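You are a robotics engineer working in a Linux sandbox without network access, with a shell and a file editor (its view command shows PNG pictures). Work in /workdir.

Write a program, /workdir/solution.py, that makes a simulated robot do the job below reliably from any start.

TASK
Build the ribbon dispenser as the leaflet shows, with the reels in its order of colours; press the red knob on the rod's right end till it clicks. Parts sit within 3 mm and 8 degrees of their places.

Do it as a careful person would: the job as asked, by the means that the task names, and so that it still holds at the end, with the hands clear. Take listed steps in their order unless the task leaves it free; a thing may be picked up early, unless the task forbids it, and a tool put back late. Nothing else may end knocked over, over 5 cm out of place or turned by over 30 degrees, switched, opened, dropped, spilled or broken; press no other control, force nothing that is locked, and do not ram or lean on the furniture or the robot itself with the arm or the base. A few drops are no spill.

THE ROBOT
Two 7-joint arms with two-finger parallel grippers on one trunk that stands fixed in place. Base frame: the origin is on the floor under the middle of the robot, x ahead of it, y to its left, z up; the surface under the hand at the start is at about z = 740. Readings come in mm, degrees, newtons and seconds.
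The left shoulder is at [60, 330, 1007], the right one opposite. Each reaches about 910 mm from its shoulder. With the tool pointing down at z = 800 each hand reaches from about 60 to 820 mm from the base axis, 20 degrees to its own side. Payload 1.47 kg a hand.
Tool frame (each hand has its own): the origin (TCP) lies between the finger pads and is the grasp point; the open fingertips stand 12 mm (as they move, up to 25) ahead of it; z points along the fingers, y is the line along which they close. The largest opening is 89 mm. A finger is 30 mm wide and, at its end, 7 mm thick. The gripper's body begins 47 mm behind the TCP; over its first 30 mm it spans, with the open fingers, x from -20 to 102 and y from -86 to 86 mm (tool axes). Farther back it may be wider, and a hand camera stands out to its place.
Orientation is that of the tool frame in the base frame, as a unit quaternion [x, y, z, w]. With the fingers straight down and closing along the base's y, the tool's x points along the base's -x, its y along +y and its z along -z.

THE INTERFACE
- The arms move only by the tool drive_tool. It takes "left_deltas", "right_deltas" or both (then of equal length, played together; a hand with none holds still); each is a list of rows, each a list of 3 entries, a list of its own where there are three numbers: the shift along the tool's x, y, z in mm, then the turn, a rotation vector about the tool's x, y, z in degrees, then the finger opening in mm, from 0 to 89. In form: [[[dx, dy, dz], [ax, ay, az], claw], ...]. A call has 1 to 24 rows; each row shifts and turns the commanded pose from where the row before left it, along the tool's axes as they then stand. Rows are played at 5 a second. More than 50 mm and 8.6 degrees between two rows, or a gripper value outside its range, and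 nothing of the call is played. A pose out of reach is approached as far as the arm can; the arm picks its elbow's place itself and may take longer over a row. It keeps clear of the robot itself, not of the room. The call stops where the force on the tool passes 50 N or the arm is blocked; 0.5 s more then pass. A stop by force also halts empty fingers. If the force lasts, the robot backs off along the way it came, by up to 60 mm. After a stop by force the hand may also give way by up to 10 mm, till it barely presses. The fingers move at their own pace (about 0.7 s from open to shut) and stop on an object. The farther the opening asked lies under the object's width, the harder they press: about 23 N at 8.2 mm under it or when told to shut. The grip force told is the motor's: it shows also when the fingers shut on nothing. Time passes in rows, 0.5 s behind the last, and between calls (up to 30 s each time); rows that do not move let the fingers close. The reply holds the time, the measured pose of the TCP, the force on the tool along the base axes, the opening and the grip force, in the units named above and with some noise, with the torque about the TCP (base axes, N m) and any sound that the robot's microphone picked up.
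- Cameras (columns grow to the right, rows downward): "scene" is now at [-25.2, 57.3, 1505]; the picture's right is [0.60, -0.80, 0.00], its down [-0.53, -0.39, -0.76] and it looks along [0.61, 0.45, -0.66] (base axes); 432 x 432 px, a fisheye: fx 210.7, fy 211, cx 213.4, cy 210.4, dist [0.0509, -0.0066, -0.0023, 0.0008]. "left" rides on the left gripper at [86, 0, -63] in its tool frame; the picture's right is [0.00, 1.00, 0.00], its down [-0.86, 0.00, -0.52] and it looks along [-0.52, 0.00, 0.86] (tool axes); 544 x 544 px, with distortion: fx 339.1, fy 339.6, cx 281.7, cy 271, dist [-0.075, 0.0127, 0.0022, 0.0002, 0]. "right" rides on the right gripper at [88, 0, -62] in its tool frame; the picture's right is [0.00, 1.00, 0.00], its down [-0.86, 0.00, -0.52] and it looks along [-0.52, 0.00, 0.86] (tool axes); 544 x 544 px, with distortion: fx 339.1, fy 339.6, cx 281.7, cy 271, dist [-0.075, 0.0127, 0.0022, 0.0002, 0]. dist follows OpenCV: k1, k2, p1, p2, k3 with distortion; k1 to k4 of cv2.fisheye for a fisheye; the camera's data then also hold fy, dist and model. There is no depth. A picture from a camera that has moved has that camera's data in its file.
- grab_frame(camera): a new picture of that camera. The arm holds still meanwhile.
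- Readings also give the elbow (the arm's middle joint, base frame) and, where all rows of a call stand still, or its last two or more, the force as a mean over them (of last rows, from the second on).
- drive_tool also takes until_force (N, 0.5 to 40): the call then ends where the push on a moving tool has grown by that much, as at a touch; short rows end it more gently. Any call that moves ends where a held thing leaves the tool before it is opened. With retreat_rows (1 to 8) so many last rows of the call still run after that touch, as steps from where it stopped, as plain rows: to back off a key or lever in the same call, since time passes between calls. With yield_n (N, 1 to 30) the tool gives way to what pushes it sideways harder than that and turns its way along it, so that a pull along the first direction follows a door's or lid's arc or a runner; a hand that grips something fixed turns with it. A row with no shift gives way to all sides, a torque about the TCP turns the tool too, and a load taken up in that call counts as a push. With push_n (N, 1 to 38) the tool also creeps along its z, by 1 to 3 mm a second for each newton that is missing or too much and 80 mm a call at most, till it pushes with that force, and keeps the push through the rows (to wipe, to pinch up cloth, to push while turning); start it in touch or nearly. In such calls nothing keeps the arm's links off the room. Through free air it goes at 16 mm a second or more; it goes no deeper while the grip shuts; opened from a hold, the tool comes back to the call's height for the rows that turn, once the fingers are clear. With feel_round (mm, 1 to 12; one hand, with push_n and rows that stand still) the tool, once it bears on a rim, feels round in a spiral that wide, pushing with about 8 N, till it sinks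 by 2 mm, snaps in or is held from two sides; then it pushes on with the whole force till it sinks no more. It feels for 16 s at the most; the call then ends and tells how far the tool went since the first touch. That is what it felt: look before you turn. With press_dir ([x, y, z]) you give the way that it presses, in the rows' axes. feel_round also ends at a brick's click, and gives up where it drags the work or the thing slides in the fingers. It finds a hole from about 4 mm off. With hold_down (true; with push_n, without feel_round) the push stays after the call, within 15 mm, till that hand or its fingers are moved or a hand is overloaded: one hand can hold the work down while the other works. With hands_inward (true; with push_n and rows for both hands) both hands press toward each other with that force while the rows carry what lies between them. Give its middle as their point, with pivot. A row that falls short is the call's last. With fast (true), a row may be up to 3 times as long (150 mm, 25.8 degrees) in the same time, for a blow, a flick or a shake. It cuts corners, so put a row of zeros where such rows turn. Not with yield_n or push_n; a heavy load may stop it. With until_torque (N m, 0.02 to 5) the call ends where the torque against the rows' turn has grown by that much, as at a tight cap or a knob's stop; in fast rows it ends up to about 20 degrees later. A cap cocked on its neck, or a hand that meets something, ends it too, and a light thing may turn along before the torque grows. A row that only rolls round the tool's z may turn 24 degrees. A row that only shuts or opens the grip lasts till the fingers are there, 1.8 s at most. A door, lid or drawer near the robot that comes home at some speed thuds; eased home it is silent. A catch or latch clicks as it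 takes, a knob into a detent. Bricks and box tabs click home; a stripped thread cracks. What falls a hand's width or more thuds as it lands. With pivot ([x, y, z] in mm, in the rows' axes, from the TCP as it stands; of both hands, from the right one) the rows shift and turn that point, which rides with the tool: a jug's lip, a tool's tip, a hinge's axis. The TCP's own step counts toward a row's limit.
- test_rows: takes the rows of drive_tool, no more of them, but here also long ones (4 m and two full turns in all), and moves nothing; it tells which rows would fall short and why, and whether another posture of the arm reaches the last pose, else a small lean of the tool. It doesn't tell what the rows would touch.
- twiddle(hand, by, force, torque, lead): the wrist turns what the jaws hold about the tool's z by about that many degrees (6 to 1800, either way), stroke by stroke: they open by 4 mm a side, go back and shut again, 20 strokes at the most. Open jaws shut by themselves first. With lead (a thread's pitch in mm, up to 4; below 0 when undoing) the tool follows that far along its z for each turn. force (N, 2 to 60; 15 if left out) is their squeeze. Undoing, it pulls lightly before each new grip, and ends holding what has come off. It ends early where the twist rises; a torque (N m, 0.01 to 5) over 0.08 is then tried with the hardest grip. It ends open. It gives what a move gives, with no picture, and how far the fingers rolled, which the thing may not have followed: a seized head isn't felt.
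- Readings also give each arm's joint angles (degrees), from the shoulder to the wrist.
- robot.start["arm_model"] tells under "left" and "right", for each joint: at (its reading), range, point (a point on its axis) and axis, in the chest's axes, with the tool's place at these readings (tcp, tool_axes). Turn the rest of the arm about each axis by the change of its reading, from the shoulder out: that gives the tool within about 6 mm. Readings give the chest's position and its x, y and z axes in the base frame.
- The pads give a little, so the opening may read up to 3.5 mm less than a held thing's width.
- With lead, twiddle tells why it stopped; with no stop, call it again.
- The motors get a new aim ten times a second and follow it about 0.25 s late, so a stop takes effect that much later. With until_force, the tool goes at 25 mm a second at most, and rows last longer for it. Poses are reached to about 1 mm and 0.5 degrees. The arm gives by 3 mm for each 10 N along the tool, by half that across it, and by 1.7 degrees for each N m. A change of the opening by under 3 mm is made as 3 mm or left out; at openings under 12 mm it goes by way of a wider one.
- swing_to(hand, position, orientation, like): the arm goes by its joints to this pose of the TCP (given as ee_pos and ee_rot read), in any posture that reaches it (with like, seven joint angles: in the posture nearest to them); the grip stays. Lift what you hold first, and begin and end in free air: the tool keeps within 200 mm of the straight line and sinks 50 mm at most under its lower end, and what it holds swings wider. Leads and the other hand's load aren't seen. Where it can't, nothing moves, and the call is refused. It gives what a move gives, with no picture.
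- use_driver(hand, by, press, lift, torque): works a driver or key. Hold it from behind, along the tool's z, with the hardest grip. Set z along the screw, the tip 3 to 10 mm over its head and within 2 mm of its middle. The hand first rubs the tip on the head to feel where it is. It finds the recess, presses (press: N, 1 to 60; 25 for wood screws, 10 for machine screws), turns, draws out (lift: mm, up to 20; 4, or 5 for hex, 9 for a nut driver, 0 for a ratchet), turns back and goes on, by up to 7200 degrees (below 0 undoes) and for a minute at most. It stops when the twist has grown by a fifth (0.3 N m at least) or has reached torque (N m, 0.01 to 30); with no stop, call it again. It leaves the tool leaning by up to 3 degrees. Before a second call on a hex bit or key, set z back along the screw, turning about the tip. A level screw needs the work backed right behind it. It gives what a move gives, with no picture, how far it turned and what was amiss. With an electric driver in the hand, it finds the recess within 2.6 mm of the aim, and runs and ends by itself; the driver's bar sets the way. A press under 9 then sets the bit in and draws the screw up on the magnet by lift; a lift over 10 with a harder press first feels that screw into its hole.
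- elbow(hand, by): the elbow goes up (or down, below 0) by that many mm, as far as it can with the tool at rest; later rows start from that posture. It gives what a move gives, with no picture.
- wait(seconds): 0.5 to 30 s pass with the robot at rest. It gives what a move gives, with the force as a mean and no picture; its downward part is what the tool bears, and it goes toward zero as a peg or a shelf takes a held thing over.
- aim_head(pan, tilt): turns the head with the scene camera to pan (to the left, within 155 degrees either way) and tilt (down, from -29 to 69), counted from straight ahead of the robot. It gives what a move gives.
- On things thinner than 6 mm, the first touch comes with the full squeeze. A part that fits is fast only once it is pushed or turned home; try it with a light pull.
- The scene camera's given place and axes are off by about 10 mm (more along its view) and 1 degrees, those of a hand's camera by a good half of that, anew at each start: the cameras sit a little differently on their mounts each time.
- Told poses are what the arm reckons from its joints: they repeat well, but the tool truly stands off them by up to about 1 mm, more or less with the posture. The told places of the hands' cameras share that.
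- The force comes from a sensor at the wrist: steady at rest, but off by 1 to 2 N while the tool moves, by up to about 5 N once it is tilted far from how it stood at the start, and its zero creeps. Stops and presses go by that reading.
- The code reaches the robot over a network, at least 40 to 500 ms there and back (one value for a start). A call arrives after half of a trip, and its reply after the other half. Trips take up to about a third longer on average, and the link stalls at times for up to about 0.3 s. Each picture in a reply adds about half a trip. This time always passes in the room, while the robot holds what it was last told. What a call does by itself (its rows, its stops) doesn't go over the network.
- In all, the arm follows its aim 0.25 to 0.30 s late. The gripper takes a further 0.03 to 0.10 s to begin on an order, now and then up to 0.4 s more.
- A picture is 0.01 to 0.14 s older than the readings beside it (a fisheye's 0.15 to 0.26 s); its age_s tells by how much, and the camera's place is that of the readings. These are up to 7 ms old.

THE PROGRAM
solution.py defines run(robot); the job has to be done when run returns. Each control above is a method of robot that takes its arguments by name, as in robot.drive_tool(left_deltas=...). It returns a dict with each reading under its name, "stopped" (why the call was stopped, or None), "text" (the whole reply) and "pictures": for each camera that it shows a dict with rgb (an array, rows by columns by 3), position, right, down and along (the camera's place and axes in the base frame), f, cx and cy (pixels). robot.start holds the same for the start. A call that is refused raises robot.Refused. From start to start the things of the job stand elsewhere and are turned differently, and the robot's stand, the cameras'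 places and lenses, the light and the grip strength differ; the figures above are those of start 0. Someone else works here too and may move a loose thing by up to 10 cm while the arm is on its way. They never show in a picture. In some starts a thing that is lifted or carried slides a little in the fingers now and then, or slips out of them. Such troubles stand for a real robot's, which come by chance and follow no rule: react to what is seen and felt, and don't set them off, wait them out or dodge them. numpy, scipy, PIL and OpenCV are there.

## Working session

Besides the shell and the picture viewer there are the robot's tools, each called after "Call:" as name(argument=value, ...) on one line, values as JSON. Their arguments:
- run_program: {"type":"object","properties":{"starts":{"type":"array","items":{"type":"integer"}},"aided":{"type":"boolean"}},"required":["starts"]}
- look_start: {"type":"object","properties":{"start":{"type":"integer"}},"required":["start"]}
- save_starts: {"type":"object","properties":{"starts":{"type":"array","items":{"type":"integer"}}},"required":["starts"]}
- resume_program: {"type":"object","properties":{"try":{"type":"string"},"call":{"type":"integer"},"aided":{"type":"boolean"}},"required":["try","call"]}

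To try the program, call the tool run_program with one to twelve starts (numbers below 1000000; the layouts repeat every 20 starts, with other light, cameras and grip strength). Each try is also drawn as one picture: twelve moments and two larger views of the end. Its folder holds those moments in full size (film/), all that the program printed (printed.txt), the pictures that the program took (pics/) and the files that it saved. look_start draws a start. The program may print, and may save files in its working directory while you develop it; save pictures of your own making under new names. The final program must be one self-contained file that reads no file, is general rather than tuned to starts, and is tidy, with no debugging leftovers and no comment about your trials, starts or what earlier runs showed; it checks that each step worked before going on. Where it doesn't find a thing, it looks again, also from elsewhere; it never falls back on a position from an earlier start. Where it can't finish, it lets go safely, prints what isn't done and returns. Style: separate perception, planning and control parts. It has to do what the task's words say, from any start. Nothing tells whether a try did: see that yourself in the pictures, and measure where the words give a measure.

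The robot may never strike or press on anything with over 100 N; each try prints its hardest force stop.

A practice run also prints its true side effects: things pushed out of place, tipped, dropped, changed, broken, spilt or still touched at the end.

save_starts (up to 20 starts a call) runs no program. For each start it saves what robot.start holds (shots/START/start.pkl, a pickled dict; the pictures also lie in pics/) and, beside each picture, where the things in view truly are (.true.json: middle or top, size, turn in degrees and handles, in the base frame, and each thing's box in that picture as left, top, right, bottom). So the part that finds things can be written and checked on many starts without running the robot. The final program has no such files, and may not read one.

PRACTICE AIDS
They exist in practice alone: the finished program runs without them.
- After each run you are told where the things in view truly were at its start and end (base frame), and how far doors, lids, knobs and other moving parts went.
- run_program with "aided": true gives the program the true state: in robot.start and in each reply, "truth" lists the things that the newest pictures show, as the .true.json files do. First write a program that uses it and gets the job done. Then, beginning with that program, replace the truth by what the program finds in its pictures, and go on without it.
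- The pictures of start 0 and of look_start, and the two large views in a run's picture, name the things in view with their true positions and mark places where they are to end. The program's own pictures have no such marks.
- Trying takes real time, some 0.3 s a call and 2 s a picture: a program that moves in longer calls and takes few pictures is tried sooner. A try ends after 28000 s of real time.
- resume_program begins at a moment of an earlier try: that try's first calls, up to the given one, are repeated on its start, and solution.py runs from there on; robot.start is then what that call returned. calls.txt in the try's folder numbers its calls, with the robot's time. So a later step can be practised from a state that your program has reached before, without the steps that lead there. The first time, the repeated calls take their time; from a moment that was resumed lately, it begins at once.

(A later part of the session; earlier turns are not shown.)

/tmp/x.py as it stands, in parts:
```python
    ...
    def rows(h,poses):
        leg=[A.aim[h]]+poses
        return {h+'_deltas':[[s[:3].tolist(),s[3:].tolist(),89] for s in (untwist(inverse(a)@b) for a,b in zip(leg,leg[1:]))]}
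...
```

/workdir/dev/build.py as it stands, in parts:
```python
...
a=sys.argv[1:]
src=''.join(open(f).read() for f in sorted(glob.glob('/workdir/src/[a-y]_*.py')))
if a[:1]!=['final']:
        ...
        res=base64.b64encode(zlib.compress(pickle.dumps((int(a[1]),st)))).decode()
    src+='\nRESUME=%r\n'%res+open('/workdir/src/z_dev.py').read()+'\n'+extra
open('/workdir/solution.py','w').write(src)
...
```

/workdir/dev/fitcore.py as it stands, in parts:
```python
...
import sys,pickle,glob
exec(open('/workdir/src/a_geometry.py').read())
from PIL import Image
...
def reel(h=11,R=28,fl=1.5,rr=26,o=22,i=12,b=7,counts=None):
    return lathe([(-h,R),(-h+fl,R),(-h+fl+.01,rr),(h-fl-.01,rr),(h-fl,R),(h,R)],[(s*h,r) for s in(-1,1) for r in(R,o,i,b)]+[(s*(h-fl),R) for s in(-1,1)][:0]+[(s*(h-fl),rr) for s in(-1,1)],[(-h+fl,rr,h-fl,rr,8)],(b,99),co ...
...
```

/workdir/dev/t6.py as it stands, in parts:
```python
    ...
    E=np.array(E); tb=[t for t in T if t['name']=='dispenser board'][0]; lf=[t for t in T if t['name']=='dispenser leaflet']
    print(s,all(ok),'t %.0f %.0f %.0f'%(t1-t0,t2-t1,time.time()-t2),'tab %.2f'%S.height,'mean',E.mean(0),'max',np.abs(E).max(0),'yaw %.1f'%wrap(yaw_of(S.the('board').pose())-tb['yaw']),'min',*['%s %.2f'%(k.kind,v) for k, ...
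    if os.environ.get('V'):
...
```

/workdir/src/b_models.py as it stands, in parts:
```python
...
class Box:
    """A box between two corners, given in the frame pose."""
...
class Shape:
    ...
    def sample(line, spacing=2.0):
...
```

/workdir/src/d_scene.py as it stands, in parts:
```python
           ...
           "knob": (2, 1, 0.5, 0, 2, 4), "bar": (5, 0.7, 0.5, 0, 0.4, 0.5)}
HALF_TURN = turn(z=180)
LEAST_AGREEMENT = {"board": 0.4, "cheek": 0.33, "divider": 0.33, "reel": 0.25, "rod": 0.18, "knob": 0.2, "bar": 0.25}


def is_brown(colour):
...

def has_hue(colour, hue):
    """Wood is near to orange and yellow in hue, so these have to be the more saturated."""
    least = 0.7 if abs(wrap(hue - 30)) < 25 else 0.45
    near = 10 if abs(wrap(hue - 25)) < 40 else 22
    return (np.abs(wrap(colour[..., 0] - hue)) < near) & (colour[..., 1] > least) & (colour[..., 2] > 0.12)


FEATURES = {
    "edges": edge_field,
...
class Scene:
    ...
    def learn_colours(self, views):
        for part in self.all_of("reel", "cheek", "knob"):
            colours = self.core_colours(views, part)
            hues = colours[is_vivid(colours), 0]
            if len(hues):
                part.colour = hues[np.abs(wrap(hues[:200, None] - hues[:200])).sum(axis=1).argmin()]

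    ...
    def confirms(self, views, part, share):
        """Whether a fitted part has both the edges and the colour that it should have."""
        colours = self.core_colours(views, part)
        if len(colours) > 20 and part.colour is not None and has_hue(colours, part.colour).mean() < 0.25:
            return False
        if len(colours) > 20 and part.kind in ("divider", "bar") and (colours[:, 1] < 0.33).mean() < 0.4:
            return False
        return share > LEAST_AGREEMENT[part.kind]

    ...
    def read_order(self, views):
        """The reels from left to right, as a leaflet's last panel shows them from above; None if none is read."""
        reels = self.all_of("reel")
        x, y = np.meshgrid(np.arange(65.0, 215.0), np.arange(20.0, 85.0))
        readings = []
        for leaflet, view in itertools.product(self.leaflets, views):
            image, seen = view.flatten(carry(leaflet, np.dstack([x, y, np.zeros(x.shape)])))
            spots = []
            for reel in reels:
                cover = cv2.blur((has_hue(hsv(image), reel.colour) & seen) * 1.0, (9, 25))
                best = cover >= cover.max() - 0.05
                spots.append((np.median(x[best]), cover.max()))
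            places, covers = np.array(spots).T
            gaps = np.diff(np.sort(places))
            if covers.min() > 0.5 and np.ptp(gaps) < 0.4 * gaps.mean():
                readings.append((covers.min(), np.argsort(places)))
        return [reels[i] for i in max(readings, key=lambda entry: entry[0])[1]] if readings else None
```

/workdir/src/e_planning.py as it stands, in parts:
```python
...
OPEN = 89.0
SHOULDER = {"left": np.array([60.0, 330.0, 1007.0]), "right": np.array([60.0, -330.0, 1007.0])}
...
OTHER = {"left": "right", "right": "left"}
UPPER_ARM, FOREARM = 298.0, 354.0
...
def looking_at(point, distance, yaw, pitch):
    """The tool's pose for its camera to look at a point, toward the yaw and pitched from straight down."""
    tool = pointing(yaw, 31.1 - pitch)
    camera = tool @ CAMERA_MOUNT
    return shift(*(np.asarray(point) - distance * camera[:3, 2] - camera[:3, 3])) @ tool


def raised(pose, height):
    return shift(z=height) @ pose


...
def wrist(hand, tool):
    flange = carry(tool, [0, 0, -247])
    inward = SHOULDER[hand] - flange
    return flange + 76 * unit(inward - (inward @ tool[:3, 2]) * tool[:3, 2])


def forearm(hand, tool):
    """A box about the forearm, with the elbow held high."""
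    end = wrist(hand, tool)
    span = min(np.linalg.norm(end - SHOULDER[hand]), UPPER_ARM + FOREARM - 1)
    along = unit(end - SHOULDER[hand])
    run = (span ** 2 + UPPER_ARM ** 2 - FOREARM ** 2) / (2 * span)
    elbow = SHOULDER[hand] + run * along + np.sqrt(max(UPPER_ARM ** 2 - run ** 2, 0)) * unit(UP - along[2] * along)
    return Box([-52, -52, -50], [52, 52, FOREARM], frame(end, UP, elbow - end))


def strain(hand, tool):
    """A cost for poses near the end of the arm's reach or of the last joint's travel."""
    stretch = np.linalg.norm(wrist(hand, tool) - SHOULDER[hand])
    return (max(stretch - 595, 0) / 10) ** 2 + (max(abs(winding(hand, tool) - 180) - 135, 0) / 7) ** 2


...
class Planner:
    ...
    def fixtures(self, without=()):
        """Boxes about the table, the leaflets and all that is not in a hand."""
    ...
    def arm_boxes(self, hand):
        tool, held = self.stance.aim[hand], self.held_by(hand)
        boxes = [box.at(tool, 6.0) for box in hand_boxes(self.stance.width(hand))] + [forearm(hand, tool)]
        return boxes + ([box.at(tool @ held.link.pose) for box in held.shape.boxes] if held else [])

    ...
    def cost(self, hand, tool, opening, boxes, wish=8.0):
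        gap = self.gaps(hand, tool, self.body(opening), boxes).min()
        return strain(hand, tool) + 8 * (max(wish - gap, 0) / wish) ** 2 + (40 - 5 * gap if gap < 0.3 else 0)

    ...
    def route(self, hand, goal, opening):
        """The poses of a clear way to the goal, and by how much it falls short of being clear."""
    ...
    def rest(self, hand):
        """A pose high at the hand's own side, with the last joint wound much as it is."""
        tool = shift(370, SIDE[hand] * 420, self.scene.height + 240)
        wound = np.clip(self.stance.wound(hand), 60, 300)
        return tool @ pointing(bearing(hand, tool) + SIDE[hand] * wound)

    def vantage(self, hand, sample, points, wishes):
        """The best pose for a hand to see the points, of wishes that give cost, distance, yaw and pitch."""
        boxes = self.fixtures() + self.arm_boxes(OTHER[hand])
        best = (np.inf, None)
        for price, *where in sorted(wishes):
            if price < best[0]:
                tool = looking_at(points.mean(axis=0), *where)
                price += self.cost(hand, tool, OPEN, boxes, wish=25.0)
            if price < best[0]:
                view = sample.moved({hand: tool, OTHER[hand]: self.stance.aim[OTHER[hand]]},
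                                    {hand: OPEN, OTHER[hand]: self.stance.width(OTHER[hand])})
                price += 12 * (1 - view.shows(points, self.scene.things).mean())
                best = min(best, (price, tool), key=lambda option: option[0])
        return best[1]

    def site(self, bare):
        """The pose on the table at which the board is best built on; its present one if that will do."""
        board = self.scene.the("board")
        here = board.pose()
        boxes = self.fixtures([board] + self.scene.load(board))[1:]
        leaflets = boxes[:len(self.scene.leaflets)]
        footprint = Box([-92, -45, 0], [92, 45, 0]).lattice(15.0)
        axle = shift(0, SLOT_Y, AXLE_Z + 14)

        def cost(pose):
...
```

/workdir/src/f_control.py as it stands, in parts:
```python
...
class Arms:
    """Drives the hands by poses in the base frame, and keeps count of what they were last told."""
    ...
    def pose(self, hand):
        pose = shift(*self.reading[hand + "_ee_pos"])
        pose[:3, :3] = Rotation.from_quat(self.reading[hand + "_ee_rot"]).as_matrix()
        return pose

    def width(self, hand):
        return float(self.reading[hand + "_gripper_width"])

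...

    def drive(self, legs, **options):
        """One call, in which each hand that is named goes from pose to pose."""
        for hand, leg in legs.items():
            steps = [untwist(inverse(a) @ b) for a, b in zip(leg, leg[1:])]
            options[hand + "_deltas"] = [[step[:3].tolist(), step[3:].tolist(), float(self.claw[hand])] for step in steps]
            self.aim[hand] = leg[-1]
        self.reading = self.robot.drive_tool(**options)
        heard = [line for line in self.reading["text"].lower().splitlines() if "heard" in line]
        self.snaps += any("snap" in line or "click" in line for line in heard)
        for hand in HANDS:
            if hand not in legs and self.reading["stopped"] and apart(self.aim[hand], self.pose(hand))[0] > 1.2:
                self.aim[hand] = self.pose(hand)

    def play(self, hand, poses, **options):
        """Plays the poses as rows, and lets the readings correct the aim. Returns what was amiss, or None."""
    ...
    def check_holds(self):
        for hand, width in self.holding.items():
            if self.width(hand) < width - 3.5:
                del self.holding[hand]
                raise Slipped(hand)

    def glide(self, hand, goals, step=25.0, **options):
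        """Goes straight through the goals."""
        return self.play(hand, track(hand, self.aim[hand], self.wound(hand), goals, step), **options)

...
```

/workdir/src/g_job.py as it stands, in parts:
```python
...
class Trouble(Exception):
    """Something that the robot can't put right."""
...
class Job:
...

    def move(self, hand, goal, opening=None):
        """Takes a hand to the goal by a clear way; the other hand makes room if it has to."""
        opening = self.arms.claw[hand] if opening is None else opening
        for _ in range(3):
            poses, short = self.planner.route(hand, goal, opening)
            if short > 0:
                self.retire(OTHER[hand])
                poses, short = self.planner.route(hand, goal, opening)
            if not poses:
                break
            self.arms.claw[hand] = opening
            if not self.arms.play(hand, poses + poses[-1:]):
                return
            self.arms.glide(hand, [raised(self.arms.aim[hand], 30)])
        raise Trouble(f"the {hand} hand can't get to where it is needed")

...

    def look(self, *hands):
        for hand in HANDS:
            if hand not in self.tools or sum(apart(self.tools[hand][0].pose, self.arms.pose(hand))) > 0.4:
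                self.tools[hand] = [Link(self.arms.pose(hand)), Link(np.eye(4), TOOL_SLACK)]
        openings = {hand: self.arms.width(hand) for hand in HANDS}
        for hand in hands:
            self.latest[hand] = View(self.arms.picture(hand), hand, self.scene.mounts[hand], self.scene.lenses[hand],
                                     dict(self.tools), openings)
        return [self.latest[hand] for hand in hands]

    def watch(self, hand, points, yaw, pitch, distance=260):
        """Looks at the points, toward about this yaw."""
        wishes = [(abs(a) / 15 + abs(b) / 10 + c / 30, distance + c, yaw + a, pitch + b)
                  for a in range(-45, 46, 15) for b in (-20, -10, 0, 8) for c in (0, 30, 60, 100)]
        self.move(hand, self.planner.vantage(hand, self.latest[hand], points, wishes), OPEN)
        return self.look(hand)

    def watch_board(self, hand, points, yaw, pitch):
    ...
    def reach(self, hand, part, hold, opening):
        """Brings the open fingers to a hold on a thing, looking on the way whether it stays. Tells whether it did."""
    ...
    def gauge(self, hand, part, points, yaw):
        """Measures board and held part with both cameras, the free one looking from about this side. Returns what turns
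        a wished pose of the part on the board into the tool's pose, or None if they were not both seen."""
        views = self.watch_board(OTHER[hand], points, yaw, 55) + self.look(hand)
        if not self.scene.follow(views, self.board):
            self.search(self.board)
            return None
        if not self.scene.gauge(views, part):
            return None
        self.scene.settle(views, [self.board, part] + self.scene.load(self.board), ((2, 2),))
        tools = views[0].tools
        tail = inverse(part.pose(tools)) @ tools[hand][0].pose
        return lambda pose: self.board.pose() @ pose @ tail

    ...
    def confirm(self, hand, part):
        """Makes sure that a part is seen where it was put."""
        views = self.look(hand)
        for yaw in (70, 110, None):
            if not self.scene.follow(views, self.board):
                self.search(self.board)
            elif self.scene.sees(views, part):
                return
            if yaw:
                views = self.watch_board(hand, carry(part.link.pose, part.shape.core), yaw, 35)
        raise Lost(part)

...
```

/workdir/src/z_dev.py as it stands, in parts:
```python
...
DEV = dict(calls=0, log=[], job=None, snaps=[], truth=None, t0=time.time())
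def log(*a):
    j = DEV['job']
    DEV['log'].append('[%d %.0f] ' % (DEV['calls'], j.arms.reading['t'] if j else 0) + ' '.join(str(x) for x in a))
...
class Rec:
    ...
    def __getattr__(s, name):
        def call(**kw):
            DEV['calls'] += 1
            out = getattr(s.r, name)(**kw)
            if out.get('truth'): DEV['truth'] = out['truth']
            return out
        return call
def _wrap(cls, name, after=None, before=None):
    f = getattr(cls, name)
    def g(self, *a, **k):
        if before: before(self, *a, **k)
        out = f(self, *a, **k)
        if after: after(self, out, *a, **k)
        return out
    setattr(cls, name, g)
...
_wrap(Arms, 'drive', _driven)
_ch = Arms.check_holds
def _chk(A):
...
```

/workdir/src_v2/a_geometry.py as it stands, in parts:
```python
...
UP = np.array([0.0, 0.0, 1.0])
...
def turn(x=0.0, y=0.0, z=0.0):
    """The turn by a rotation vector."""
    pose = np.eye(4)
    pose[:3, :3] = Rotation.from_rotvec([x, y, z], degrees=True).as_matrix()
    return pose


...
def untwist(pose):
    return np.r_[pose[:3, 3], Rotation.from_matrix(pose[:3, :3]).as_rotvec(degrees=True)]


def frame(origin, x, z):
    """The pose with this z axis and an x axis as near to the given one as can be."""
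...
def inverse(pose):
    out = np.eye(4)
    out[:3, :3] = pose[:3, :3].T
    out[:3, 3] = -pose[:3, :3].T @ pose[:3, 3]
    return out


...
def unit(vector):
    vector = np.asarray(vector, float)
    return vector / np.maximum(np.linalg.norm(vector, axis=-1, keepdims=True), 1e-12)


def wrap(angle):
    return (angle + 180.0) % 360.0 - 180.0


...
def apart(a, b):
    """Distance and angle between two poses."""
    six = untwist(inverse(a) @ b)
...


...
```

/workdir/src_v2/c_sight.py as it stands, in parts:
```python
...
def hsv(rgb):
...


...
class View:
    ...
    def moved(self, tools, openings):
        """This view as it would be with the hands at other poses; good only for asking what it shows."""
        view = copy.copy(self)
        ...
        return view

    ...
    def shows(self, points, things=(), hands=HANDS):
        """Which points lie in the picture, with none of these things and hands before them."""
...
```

View /workdir/pics/a.png

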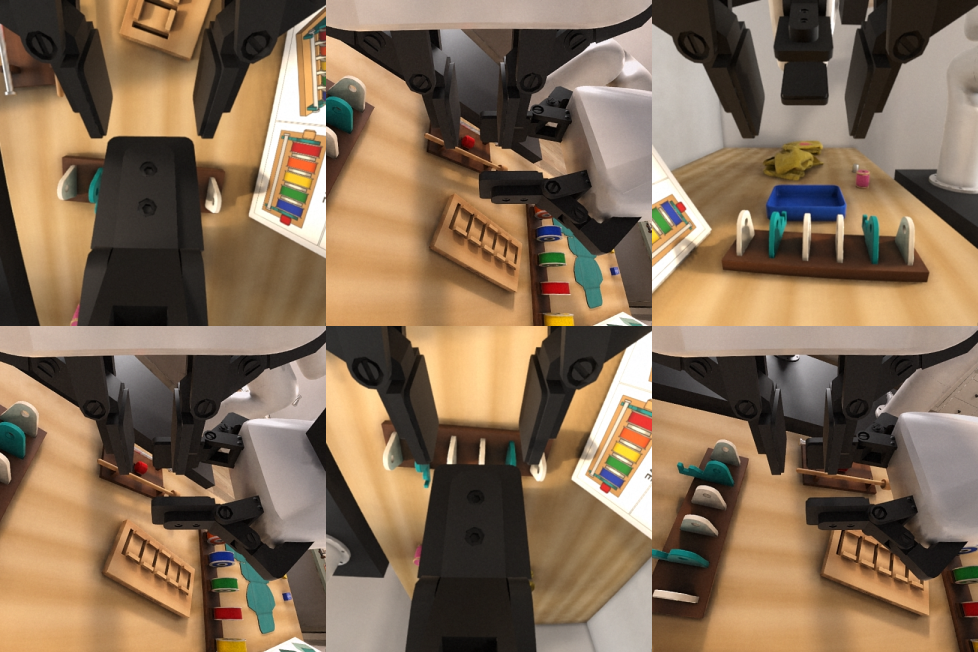

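```bash
cd /workdir; cat > dev/ed.py <<'EOF'
A,B,C,D,E,F,G=['/workdir/src/'+n for n in('a_geometry.py','b_models.py','c_sight.py','d_scene.py','e_planning.py','f_control.py','g_job.py')]; Z='/workdir/src/z_dev.py'
def sub(f,a,b):
    s=open(f).read(); assert a in s,a; open(f,'w').write(s.replace(a,b,1))
def block(f,a,b,new):
    s=open(f).read(); i=s.index(a); j=s.index(b,i) if b else len(s); open(f,'w').write(s[:i]+new+s[j:])
EOF
python3 - <<'EOF'
exec(open('/workdir/dev/ed.py').read())
block(D,'def has_hue(','FEATURES =','''def colour_index(hue):
    return np.searchsorted(HUE_BORDERS, hue) % len(COLOURS)


def has_colour(colour, name):
    """Wood is near to orange and yellow in hue, so these have to be the more saturated."""
    least = 0.68 if name in ("orange", "yellow") else 0.45
    return (colour_index(colour[..., 0]) == COLOURS.index(name)) & (colour[..., 1] > least) & (colour[..., 2] > 0.12)


''')
sub(D,'HALF_TURN = turn(z=180)\n','''HALF_TURN = turn(z=180)
COLOURS = ("red", "orange", "yellow", "green", "teal", "blue", "purple")
HUE_BORDERS = (10, 37, 80, 160, 202, 270, 330)
''')
sub(D,'part.colour = hues[np.abs(wrap(hues[:200, None] - hues[:200])).sum(axis=1).argmin()]','part.colour = COLOURS[np.bincount(colour_index(hues)).argmax()]')
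sub(D,'has_hue(colours, part.colour)','has_colour(colours, part.colour)')
sub(D,'has_hue(hsv(image), reel.colour)','has_colour(hsv(image), reel.colour)')
block(E,'def forearm(','def strain(','''def high_elbow(hand, tool):
    """Where the elbow is when it is held as high as it can be."""
    end = wrist(hand, tool)
    span = min(np.linalg.norm(end - SHOULDER[hand]), UPPER_ARM + FOREARM - 1)
    along = unit(end - SHOULDER[hand])
    run = (span ** 2 + UPPER_ARM ** 2 - FOREARM ** 2) / (2 * span)
    return SHOULDER[hand] + run * along + np.sqrt(max(UPPER_ARM ** 2 - run ** 2, 0)) * unit(UP - along[2] * along)


def forearm(hand, tool):
    end = wrist(hand, tool)
    return Box([-52, -52, -50], [52, 52, FOREARM], frame(end, UP, high_elbow(hand, tool) - end))


''')
block(E,'    def vantage(','    def site(','''    def vantages(self, hand, sample, points, wishes):
        """Poses for a hand to see the points, the best first, of wishes that give cost, distance, yaw and pitch."""
        boxes = self.fixtures() + self.arm_boxes(OTHER[hand])
        wishes, priced, given = sorted(wishes, reverse=True), [], []
        while wishes or priced:
            if wishes and not (priced and priced[-1][0] <= wishes[-1][0]):
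                price, *where = wishes.pop()
                tool = looking_at(points.mean(axis=0), *where)
                view = sample.moved({hand: tool, OTHER[hand]: self.stance.aim[OTHER[hand]]},
                                    {hand: OPEN, OTHER[hand]: self.stance.width(OTHER[hand])})
                price += self.cost(hand, tool, OPEN, boxes, wish=25.0)
                price += 12 * (1 - view.shows(points, self.scene.things).mean())
                priced = sorted(priced + [(price, tool)], key=lambda option: -option[0])
                continue
            tool = priced.pop()[1]
            if all(sum(apart(tool, other)) > 45 for other in given):
                given.append(tool)
                yield tool

''')
block(F,'    def drive(','        heard = [','''    def rows(self, hand, leg):
        steps = [untwist(inverse(a) @ b) for a, b in zip(leg, leg[1:])]
        return {hand + "_deltas": [[step[:3].tolist(), step[3:].tolist(), float(self.claw[hand])] for step in steps]}

    def can_play(self, hand, poses):
        """Asks the robot whether the poses are in reach."""
        leg = [self.aim[hand]] + poses[::-int(np.ceil(len(poses) / 24))][::-1]
        return "fall short" not in self.robot.test_rows(**self.rows(hand, leg))["text"]

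    def raise_elbow(self, hand):
        """Brings an elbow that has strayed to one side back to the top."""
        top, elbow = high_elbow(hand, self.aim[hand]), np.array(self.reading[hand + "_elbow"])
        if np.linalg.norm(top - elbow) > 70:
            self.reading = self.robot.elbow(hand=hand, by=float(top[2] - elbow[2] + 10))
            self.check_holds()

    def drive(self, legs, **options):
        """One call, in which each hand that is named goes from pose to pose."""
        for hand, leg in legs.items():
            options.update(self.rows(hand, leg))
            self.aim[hand] = leg[-1]
        self.reading = self.robot.drive_tool(**options)
''')
block(G,'    def move(','    def look(','''    def travel(self, hand, goal, opening):
        """Takes a hand to the goal by a clear way, if it can; the other hand makes room if it has to."""
        poses, short = self.planner.route(hand, goal, opening)
        if short > 0 or not self.arms.can_play(hand, poses):
            self.retire(OTHER[hand])
            poses, short = self.planner.route(hand, goal, opening)
        if not poses:
            return False
        self.arms.claw[hand] = opening
        amiss = self.arms.play(hand, poses + poses[-1:])
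        if amiss:
            self.arms.glide(hand, [raised(self.arms.aim[hand], 30)])
        self.arms.raise_elbow(hand)
        return not amiss

    def move(self, hand, goal, opening=None):
        for attempt in range(4):
            if self.travel(hand, goal, self.arms.claw[hand] if opening is None else opening):
                return
            if attempt:
                self.retire(hand)
        raise Trouble(f"the {hand} hand can't get to where it is needed")

    def retire(self, hand):
        self.arms.play(hand, self.planner.route(hand, self.planner.rest(hand), self.arms.claw[hand])[0])
        self.arms.raise_elbow(hand)

''')
sub(G,'''        self.move(hand, self.planner.vantage(hand, self.latest[hand], points, wishes), OPEN)
        return self.look(hand)
''','''        for tool in itertools.islice(self.planner.vantages(hand, self.latest[hand], points, wishes), 15):
            poses, short = self.planner.route(hand, tool, OPEN)
            if short <= 0 and self.arms.can_play(hand, poses) and self.travel(hand, tool, OPEN):
                break
        return self.look(hand)
''')
sub(G,'''        views = self.look(hand)
        for yaw in (70, 110, None):''','''        views = self.look(hand)
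        for yaw in (70, 110, None):''')
sub(G,'''            if yaw:
                views = self.watch_board''','''            if yaw:
                self.retire(OTHER[hand])
                views = self.watch_board''')
sub(Z,"_ch = Arms.check_holds","""_wrap(Arms, 'can_play', lambda A, out, h, p: out or log('cannot', h, p[-1][:3, 3].round(), DEV['last']['text'][:150]))
_re = Arms.raise_elbow
def _relb(A, h):
    n, e = DEV['calls'], A.reading[h + '_elbow']; _re(A, h)
    if DEV['calls'] > n: log('  elbow', h, np.round(e), np.round(A.reading[h + '_elbow']), np.round(A.reading[h + '_joint angles']), (A.pose(h) - A.aim[h])[:3, 3].round(1))
Arms.raise_elbow = _relb
_ch = Arms.check_holds""")
sub(Z,"            if out.get('truth'): DEV['truth'] = out['truth']\n","            if out.get('truth'): DEV['truth'] = out['truth']\n            DEV['last'] = out\n")
EOF
sed -i 's/\[int(r.colour) for r in order\]/[r.colour[0] for r in order]/' dev/t6.py; python3 dev/build.py; (OMP_NUM_THREADS=1 timeout 550 python3 dev/t6.py 0 1 2 3 4 5 6 7 8 9 > /tmp/o1 2>&1 & OMP_NUM_THREADS=1 timeout 550 python3 dev/t6.py 10 11 12 13 14 15 16 17 18 19 > /tmp/o2 2>&1; wait); cat /tmp/o1 /tmp/o2 | cut -c1-200
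```

```text
0 True t 9 6 1 tab 739.99 mean [ 0.18  0.13 -0.06] max [0.78 0.86 0.49] yaw 0.5 min reel 0.68 knob 0.69 ['r', 'o', 'y', 'g', 'b']
1 True t 9 6 1 tab 739.44 mean [0.54 0.51 0.5 ] max [1.16 1.12 1.  ] yaw -0.1 min knob 0.70 fingers 0.70 ['r', 'o', 'y', 'g', 'b']
2 True t 9 6 1 tab 739.89 mean [0.5  0.19 0.03] max [1.66 0.74 0.39] yaw -0.4 min reel 0.49 reel 0.50 ['r', 'o', 'y', 'g', 'b']
3 True t 9 6 1 tab 739.29 mean [0.95 0.21 0.66] max [1.53 1.02 1.28] yaw -0.1 min bar 0.56 knob 0.67 ['r', 'o', 'y', 'g', 'b']
4 True t 9 6 1 tab 740.26 mean [ 0.37  0.49 -0.3 ] max [0.95 0.9  0.76] yaw 0.3 min reel 0.54 cheek 0.69 ['r', 'o', 'y', 'g', 'b']
5 True t 9 6 1 tab 739.89 mean [0.49 0.58 0.13] max [1.26 1.03 0.48] yaw 0.3 min bar 0.51 reel 0.59 ['r', 'o', 'y', 'g', 'b']
6 True t 9 7 1 tab 740.00 mean [ 0.24  0.14 -0.11] max [0.79 1.   0.7 ] yaw 0.0 min rod 0.63 knob 0.63 ['r', 'o', 'y', 'g', 'b']
7 True t 8 5 1 tab 739.58 mean [ 0.47 -0.07  0.32] max [1.29 0.69 0.69] yaw -0.4 min bar 0.57 knob 0.58 ['r', 'o', 'y', 'g', 'b']
8 True t 9 7 1 tab 740.24 mean [ 0.66  0.22 -0.3 ] max [1.26 3.48 0.74] yaw -0.3 min reel 0.61 knob 0.61 ['r', 'o', 'y', 'g', 'b']
9 True t 9 6 1 tab 740.13 mean [ 0.37 -0.31 -0.17] max [1.12 0.72 0.63] yaw 0.2 min knob 0.57 bar 0.65 ['r', 'o', 'y', 'g', 'b']
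10 True t 10 6 1 tab 740.07 mean [ 0.43 -0.18 -0.16] max [1.17 0.85 0.57] yaw 0.0 min reel 0.65 divider 0.72 ['r', 'o', 'y', 'g', 'b']
11 True t 9 7 1 tab 740.15 mean [ 0.47 -0.39 -0.23] max [1.3  0.91 0.67] yaw 0.1 min reel 0.60 cheek 0.61 ['r', 'o', 'y', 'g', 'b']
12 True t 9 6 1 tab 739.79 mean [0.45 0.39 0.19] max [0.97 0.93 0.73] yaw -0.2 min reel 0.63 knob 0.67 ['r', 'o', 'y', 'g', 'b']
13 True t 9 6 1 tab 740.20 mean [ 0.52  0.19 -0.19] max [1.02 0.86 0.7 ] yaw -0.4 min bar 0.59 reel 0.66 ['r', 'o', 'y', 'g', 'b']
14 True t 9 6 1 tab 739.74 mean [0.81 0.44 0.24] max [1.42 1.02 0.44] yaw -0.1 min bar 0.60 reel 0.65 ['r', 'o', 'y', 'g', 'b']
15 True t 9 7 1 tab 739.17 mean [ 0.96 -0.08  0.75] max [1.69 0.78 1.21] yaw 0.4 min rod 0.66 knob 0.67 ['r', 'o', 'y', 'g', 'b']
16 True t 9 6 1 tab 740.06 mean [ 0.07 -0.01 -0.08] max [1.82 0.51 0.56] yaw 0.4 min bar 0.49 reel 0.63 ['r', 'o', 'y', 'g', 'b']
17 True t 9 6 1 tab 739.70 mean [0.08 0.11 0.2 ] max [0.51 0.67 0.57] yaw -0.2 min bar 0.50 rod 0.57 ['r', 'o', 'y', 'g', 'b']
18 True t 9 6 1 tab 739.67 mean [0.28 0.32 0.3 ] max [0.82 0.98 0.95] yaw 0.3 min knob 0.73 fingers 0.75 ['r', 'o', 'y', 'g', 'b']
19 True t 10 6 1 tab 740.01 mean [ 0.53 -0.17 -0.07] max [1.11 0.89 0.51] yaw -0.3 min knob 0.66 reel 0.69 ['r', 'o', 'y', 'g', 'b']
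```

```bash
cd /workdir; ls; wc -l src/*.py; cat src/a_geometry.py src/b_models.py
```

```text
data
dev
pics
runs
shots
solution.py
src
src_v1
src_v2
start0
   89 src/a_geometry.py
  263 src/b_models.py
  291 src/c_sight.py
  361 src/d_scene.py
  329 src/e_planning.py
  144 src/f_control.py
  455 src/g_job.py
  108 src/z_dev.py
 2040 total
"""Builds the ribbon dispenser with two arms.

Parts: geometry, models, perception, planning, control, and the job itself.
Lengths are in mm, angles in degrees, poses are 4 x 4 matrices in the base frame.
"""
import copy
import functools
import itertools

import cv2
import numpy as np
from scipy.spatial import cKDTree
from scipy.spatial.transform import Rotation

# ---------------------------------------------------------------------------
# Geometry
# ---------------------------------------------------------------------------

UP = np.array([0.0, 0.0, 1.0])


def shift(x=0.0, y=0.0, z=0.0):
    pose = np.eye(4)
    pose[:3, 3] = x, y, z
    return pose


def turn(x=0.0, y=0.0, z=0.0):
    """The turn by a rotation vector."""
    pose = np.eye(4)
    pose[:3, :3] = Rotation.from_rotvec([x, y, z], degrees=True).as_matrix()
    return pose


def twist(six):
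    return shift(*six[:3]) @ turn(*six[3:6])


def untwist(pose):
    return np.r_[pose[:3, 3], Rotation.from_matrix(pose[:3, :3]).as_rotvec(degrees=True)]


def frame(origin, x, z):
    """The pose with this z axis and an x axis as near to the given one as can be."""
    z = unit(z)
    y = unit(np.cross(z, x))
    pose = shift(*origin)
    pose[:3, :3] = np.column_stack([np.cross(y, z), y, z])
    return pose


def inverse(pose):
    out = np.eye(4)
    out[:3, :3] = pose[:3, :3].T
    out[:3, 3] = -pose[:3, :3].T @ pose[:3, 3]
    return out


def carry(pose, points):
    return np.asarray(points, float) @ pose[:3, :3].T + pose[:3, 3]


def unit(vector):
    vector = np.asarray(vector, float)
    return vector / np.maximum(np.linalg.norm(vector, axis=-1, keepdims=True), 1e-12)


def wrap(angle):
    return (angle + 180.0) % 360.0 - 180.0


def yaw_of(pose):
    return float(np.degrees(np.arctan2(pose[1, 0], pose[0, 0])))


def angle_between(a, b):
    return float(np.degrees(np.arccos(np.clip(unit(a) @ unit(b), -1.0, 1.0))))


def apart(a, b):
    """Distance and angle between two poses."""
    six = untwist(inverse(a) @ b)
    return float(np.linalg.norm(six[:3])), float(np.linalg.norm(six[3:]))


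def blend(a, b, share):
    """The pose that lies this share of the way from a to b."""
    return a @ twist(share * untwist(inverse(a) @ b))



# ---------------------------------------------------------------------------
# Models: the shapes of the things, and of the hand
# ---------------------------------------------------------------------------

PITCH = 31.0          # from slot to slot on the board
SLOT_Y = 11.0         # the slots lie this far behind the board's middle
SLOT_FLOOR = 4.0
BOARD_TOP = 14.0
RIB_TOP = 21.0
AXLE_Z = 44.0         # the rod's height over the table
CHEEK_FACE = 80.5     # the cheeks' outer faces, from the board's middle
BAR_Y, BAR_Z = -31.0, 27.0
ROD_HALF = 96.5
ROD_NECK = -79.5      # where the rod's head meets its shaft
KNOB_HALF = 9.5
FINGER_HALF = 16.0    # half a finger's width


class Box:
    """A box between two corners, given in the frame pose."""

    def __init__(self, low, high, pose=np.eye(4)):
        self.low, self.high = np.minimum(low, high).astype(float), np.maximum(low, high).astype(float)
        self.pose = pose

    def at(self, pose, margin=0.0):
        return Box(self.low - margin, self.high + margin, pose @ self.pose)

    def gap(self, points):
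        """How far the points are outside; below zero, inside."""
        local = carry(inverse(self.pose), points)
        over = np.maximum(self.low - local, local - self.high)
        return np.linalg.norm(np.maximum(over, 0.0), axis=-1) + np.minimum(over.max(axis=-1), 0.0)

    def crossing(self, points, eye):
        """Where the lines from the points to the eye enter and leave the box, and their ways."""
        back = inverse(self.pose)
        points = carry(back, points)
        way = carry(back, eye) - points
        length = np.linalg.norm(way, axis=1)
        way = way / length[:, None] + 1e-9
        a, b = (self.low - points) / way, (self.high - points) / way
        enter = np.maximum(np.minimum(a, b).max(axis=1), 0.6)
        return enter, np.minimum(np.maximum(a, b).min(axis=1), length), way

    def hides(self, points, eye):
        enter, leave, _ = self.crossing(points, eye)
        return leave > enter

    def lattice(self, spacing):
        axes = [np.linspace(a, b, int(np.ceil((b - a) / spacing)) + 1) for a, b in zip(self.low, self.high)]
        return np.stack(np.meshgrid(*axes), axis=-1).reshape(-1, 3)

    def centreline(self):
        return carry(self.pose, np.linspace(0, 1, 25)[:, None] * [0, 0, self.high[2]])

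    def skin(self, spacing):
        points = self.lattice(spacing)
        outside = (np.isclose(points, self.low) | np.isclose(points, self.high)).any(axis=1)
        return carry(self.pose, points[outside])


class Shape:
    """A rigid shape: its creases, its solid, boxes that enclose it, and its flanks if it is round about x."""

    def __init__(self, creases, solid, boxes, flanks=()):
        self.solid, self.boxes, self.flanks = solid, boxes, flanks
        self.hull = Box(np.min([box.low for box in boxes], axis=0), np.max([box.high for box in boxes], axis=0))
        self.middle = (self.hull.low + self.hull.high) / 2
        samples = [self.sample(crease) for crease in creases]
        self.points, self.tangents = (np.vstack(column) for column in zip(*samples))
        lattice = self.hull.lattice(2.0)
        steps = np.vstack([np.eye(3), -np.eye(3)]) * 1.5
        deep = np.all([solid(*(lattice + step).T) & (self.hull.gap(lattice + step) < 0) for step in steps], axis=0)
        self.core = np.random.default_rng(0).permutation(lattice[deep])[:300]
        self.skin = np.vstack([box.skin(6.0) for box in boxes])

    @staticmethod
    def sample(line, spacing=2.0):
        line = np.asarray(line, float)
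        legs = np.diff(line, axis=0)
        run = np.r_[0.0, np.cumsum(np.linalg.norm(legs, axis=1))]
        count = max(1, int(run[-1] / spacing))
        at = (np.arange(count) + 0.5) / count * run[-1]
        leg = np.searchsorted(run, at) - 1
        return line[leg] + unit(legs[leg]) * (at - run[leg])[:, None], unit(legs[leg])

    def edges(self, eye):
        """Points on the creases and on the outline seen from the eye, with their tangents."""
        samples = [(self.points, self.tangents)]
        distance, side = np.hypot(eye[1], eye[2]), np.arctan2(eye[2], eye[1])
        for (x0, r0), (x1, r1) in self.flanks:
            share = (r0 + (r1 - r0) / (x1 - x0) * (eye[0] - x0)) / max(distance, 1e-6)
            if abs(share) < 1:
                for angle in side + np.arccos(share) * np.array([-1, 1]):
                    c, s = np.cos(angle), np.sin(angle)
                    samples.append(self.sample([(x0, r0 * c, r0 * s), (x1, r1 * c, r1 * s)]))
        return tuple(np.vstack(column) for column in zip(*samples))

    def hides(self, points, eye):
        enter, leave, way = self.hull.crossing(points, eye)
        hidden = leave > enter
        depth = enter[hidden, None] + (leave - enter)[hidden, None] * np.linspace(0.03, 0.99, 28) ** 1.4
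        probes = points[hidden, None] + way[hidden, None] * depth[..., None]
        hidden[hidden] = self.solid(*np.moveaxis(probes, -1, 0)).any(axis=1)
        return hidden


def rectangle(x0, x1, y0, y1, z):
    corners = [(x0, y0, z), (x1, y0, z), (x1, y1, z), (x0, y1, z)]
    return [[corners[i - 1], corners[i]] for i in range(4)]


def circle(x, radius, z=0.0):
    angle = np.linspace(0, 2 * np.pi, 73)
    return np.column_stack([np.full(73, x), radius * np.cos(angle), z + radius * np.sin(angle)])


def board_shape():
    """x runs from left to right, y to the back, z up from the table."""
    creases = rectangle(-92, 92, -45, 45, BOARD_TOP)
    for x in PITCH * (np.arange(6) - 2.5):
        creases += rectangle(x - 3.5, x + 3.5, SLOT_Y - 22.5, SLOT_Y + 22.5, BOARD_TOP)
    for x, side in itertools.product(PITCH * (np.arange(5) - 2), (-1, 1)):
        creases += rectangle(x - 11, x + 11, SLOT_Y + 16 * side, SLOT_Y + 22 * side, RIB_TOP)

    def solid(x, y, z):
        u, v = np.abs(x - PITCH * np.clip(np.round(x / PITCH), -2, 2)), np.abs(y - SLOT_Y)
        slot = (np.abs(u - PITCH / 2) < 3.6) & (v < 22.6)
        rib = (u < 10.9) & (v > 16.1) & (v < 21.9) & (z < RIB_TOP - 0.1)
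        return (z < BOARD_TOP - 0.1) & (np.abs(x) < 91.9) & (np.abs(y) < 44.9) & ~slot | rib

    return Shape(creases, solid, [Box([-92, -45, 0], [92, 45, BOARD_TOP]),
                                  Box([-73, SLOT_Y - 22, BOARD_TOP], [73, SLOT_Y + 22, RIB_TOP])])


def holder_shape(x, y, top, posts):
    def solid(a, b, c):
        return (np.abs(a) < x - 0.1) & (np.abs(b) < y - 0.1) & (c < top - 0.1)

    return Shape(rectangle(-x, x, -y, y, top) + rectangle(-x, x, -y, y, 0.0), solid,
                 [Box([-x, -y, 0], [x, y, top])] + posts)


def plate_shape(arm):
    """A divider, or with its arm toward -y a cheek. x runs through it, z up from the middle of its foot."""
    first = np.arctan2(-26, 22) + np.arccos(14 / np.hypot(26, 22))
    angle = np.linspace(first, np.pi - first, 25)
    arc = np.column_stack([14 * np.cos(angle), 40 + 14 * np.sin(angle)])
    rest = [(-22, 14), (-22, 0)]
    boxes = [Box([-3, -22, 0], [3, 22, 24]), Box([-3, -19, 24], [3, 19, 36]), Box([-3, -15, 36], [3, 15, 54])]
    if arm:
        rest = [(-19.8, 21.7), (-29.5, 29.3), (-37.4, 29.3), (-37.4, 19), (-46.6, 19), (-46.6, 29.3),
                (-52, 29.3), (-52, 10.6), (-22, 10.6), (-22, 0)]
        boxes.append(Box([-3, -52, 10.6], [3, -19, 29.3]))
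    corners = [arc[-1], *rest, (22, 0), (22, 14), arc[0]]
    creases = [[(-2.9, *corner), (2.9, *corner)] for corner in rest[1:] + [(22, 0)]]
    for x in (-2.9, 2.9):
        creases += [[(x, *a), (x, *b)] for a, b in zip(corners, corners[1:])]
        creases += [np.column_stack([np.full(len(arc), x), arc]), circle(x, 5, 40)]
    face = np.zeros((560, 760), np.uint8)
    cv2.fillPoly(face, [np.round((np.vstack([arc, corners[1:-1]]) + [53, 1]) * 10).astype(np.int32)], 1)
    cv2.circle(face, (530, 410), 50, 0, -1)
    face = cv2.erode(face, np.ones((5, 5))) > 0

    def solid(x, y, z):
        row, column = np.clip(z * 10 + 10.5, 0, 559).astype(int), np.clip(y * 10 + 530.5, 0, 759).astype(int)
        return face[row, column] & (np.abs(x) < 2.8)

    return Shape(creases, solid, boxes)


def round_shape(profile, rings, flanks, boxes, bore=0.0):
    """A shape that is round about x; profile and rings are pairs of x and radius."""
    xs, radii = np.array(profile, float).T

    def solid(x, y, z):
        radius = np.hypot(y, z)
        return (radius < np.interp(x, xs, radii) - 0.12) & (radius >= bore) & (x > xs[0] + 0.1) & (x < xs[-1] - 0.1)

    return Shape([circle(*ring) for ring in rings], solid, [Box([a, -r, -r], [b, r, r]) for a, b, r in boxes], flanks)


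def reel_shape():
    profile = [(-11, 28), (-9.5, 28), (-9.49, 26.5), (9.49, 26.5), (9.5, 28), (11, 28)]
    rings = [(x, r) for x in (-11, 11) for r in (28, 22, 12, 7)] + profile[2:4]
    shape = round_shape(profile, rings, [profile[2:4]], [(-11, 11, 28)], bore=7.1)
    shape.boxes = [Box([-11, -y, -z], [11, y, z]) for y, z in ((28, 10), (26, 20), (20, 26), (10, 28))]
    shape.skin = np.vstack([circle(x, 28)[::3] for x in (-11, 0, 11)])
    return shape


def rod_shape():
    """The head lies toward -x."""
    profile = [(-96.5, 8), (-93.5, 11), (-81, 11), (ROD_NECK, 9.5), (ROD_NECK + 0.01, 4), (94, 4), (ROD_HALF, 2)]
    return round_shape(profile, profile, [profile[i:i + 2] for i in (0, 1, 4, 5)],
                       [(-ROD_HALF, ROD_NECK, 11), (ROD_NECK, ROD_HALF, 4)])


def knob_shape():
    """The bore opens toward -x."""
    profile = [(-KNOB_HALF, 9), (-7.5, 11), (6.5, 11), (KNOB_HALF, 8)]
    return round_shape(profile, profile + [(-KNOB_HALF, 5.2)], [profile[1:3], profile[2:4]],
                       [(-KNOB_HALF, KNOB_HALF, 11)])


def bar_shape():
    profile = [(-86.5, 6.5), (-83.5, 6.5), (-83.49, 3.8), (83.49, 3.8), (83.5, 6.5), (86.5, 6.5)]
    return round_shape(profile, profile[:2] + profile[4:], [profile[i:i + 2] for i in (0, 2, 4)],
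                       [(-86.5, -83.5, 6.5), (-83.5, 83.5, 4), (83.5, 86.5, 6.5)])


def fingers_shape():
    """The dark outline that the open fingers show to their own camera, in the tool frame."""
    creases, boxes = [], []
    for side in (-1, 1):
        inner, outer = 45.2 * side, 52.1 * side
        creases += [[(-16, inner, 7.7), (-16, inner, -21.9)], [(-12, inner, 11.7), (12, inner, 11.7)],
                    [(16, outer, 8.1), (16, outer, -3.9)], [(14, 47.2 * side, 12.3), (14, 50.7 * side, 12.3)]]
        boxes.append(Box([-16, inner, -30], [16, outer, 12.3]))
    return Shape(creases, lambda x, y, z: np.zeros(np.shape(x), bool), boxes)


SHAPES = {
    "board": board_shape(),
    "reel holder": holder_shape(128, 28, 8, [Box([-122, -24, 8], [122, 24, 15])]),
    "plate holder": holder_shape(112, 32, 14, []),
    "rod holder": holder_shape(75, 45, 8, [Box([x, y, 8], [x + 12, y + 18, 25]) for x in (-63, 51) for y in (-41, 23)]),
    "cheek": plate_shape(arm=True),
    "divider": plate_shape(arm=False),
    "reel": reel_shape(),
    "rod": rod_shape(),
    "knob": knob_shape(),
    "bar": bar_shape(),
    "fingers": fingers_shape(),
}

# The seats of each holder: the kinds of part that a seat may hold, and the seat's place.
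SEATS = {
    "reel holder": [(("reel",), shift(54.0 * (i - 2), 0, 38)) for i in range(5)],
    "plate holder": [(("divider", "cheek"), shift(37.6 * (i - 2.5), 0, 4)) for i in range(6)],
    "rod holder": [(("rod",), shift(-2, 32, 24)), (("knob",), shift(0, 0, 19)), (("bar",), shift(0, -32, 24))],
}


def fingertip(opening):
    """How far the fingertips stand ahead of the TCP."""
    return np.sqrt(55.0 ** 2 - (opening / 2 - 8.9) ** 2) - 30.0


def hand_boxes(opening):
    """Boxes that enclose a hand, in its tool frame: first the fingers, last the camera and the wrist."""
    tip, half = fingertip(opening), opening / 2
    boxes = []
    for y0, y1, z0, z1, x in ((half, half + 7.5, tip - 10, tip, FINGER_HALF),
                              (half, half + 12.5, tip - 42, tip - 10, FINGER_HALF),
                              (half - 6, half + 20, tip - 58, tip - 38, 18),
                              (0, max(50, half + 40), -80, tip - 54, 18)):
        boxes += [Box([-x, y0 * side, z0], [x, y1 * side, z1]) for side in (-1, 1)]
    return boxes + [Box([-38, -52, -165], [38, 52, -47]), Box([-66, -21, -136], [-38, 21, -84]),
                    Box([38, -26, -110], [106, 26, -47]), Box([-52, -52, -300], [52, 52, -165])]
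```

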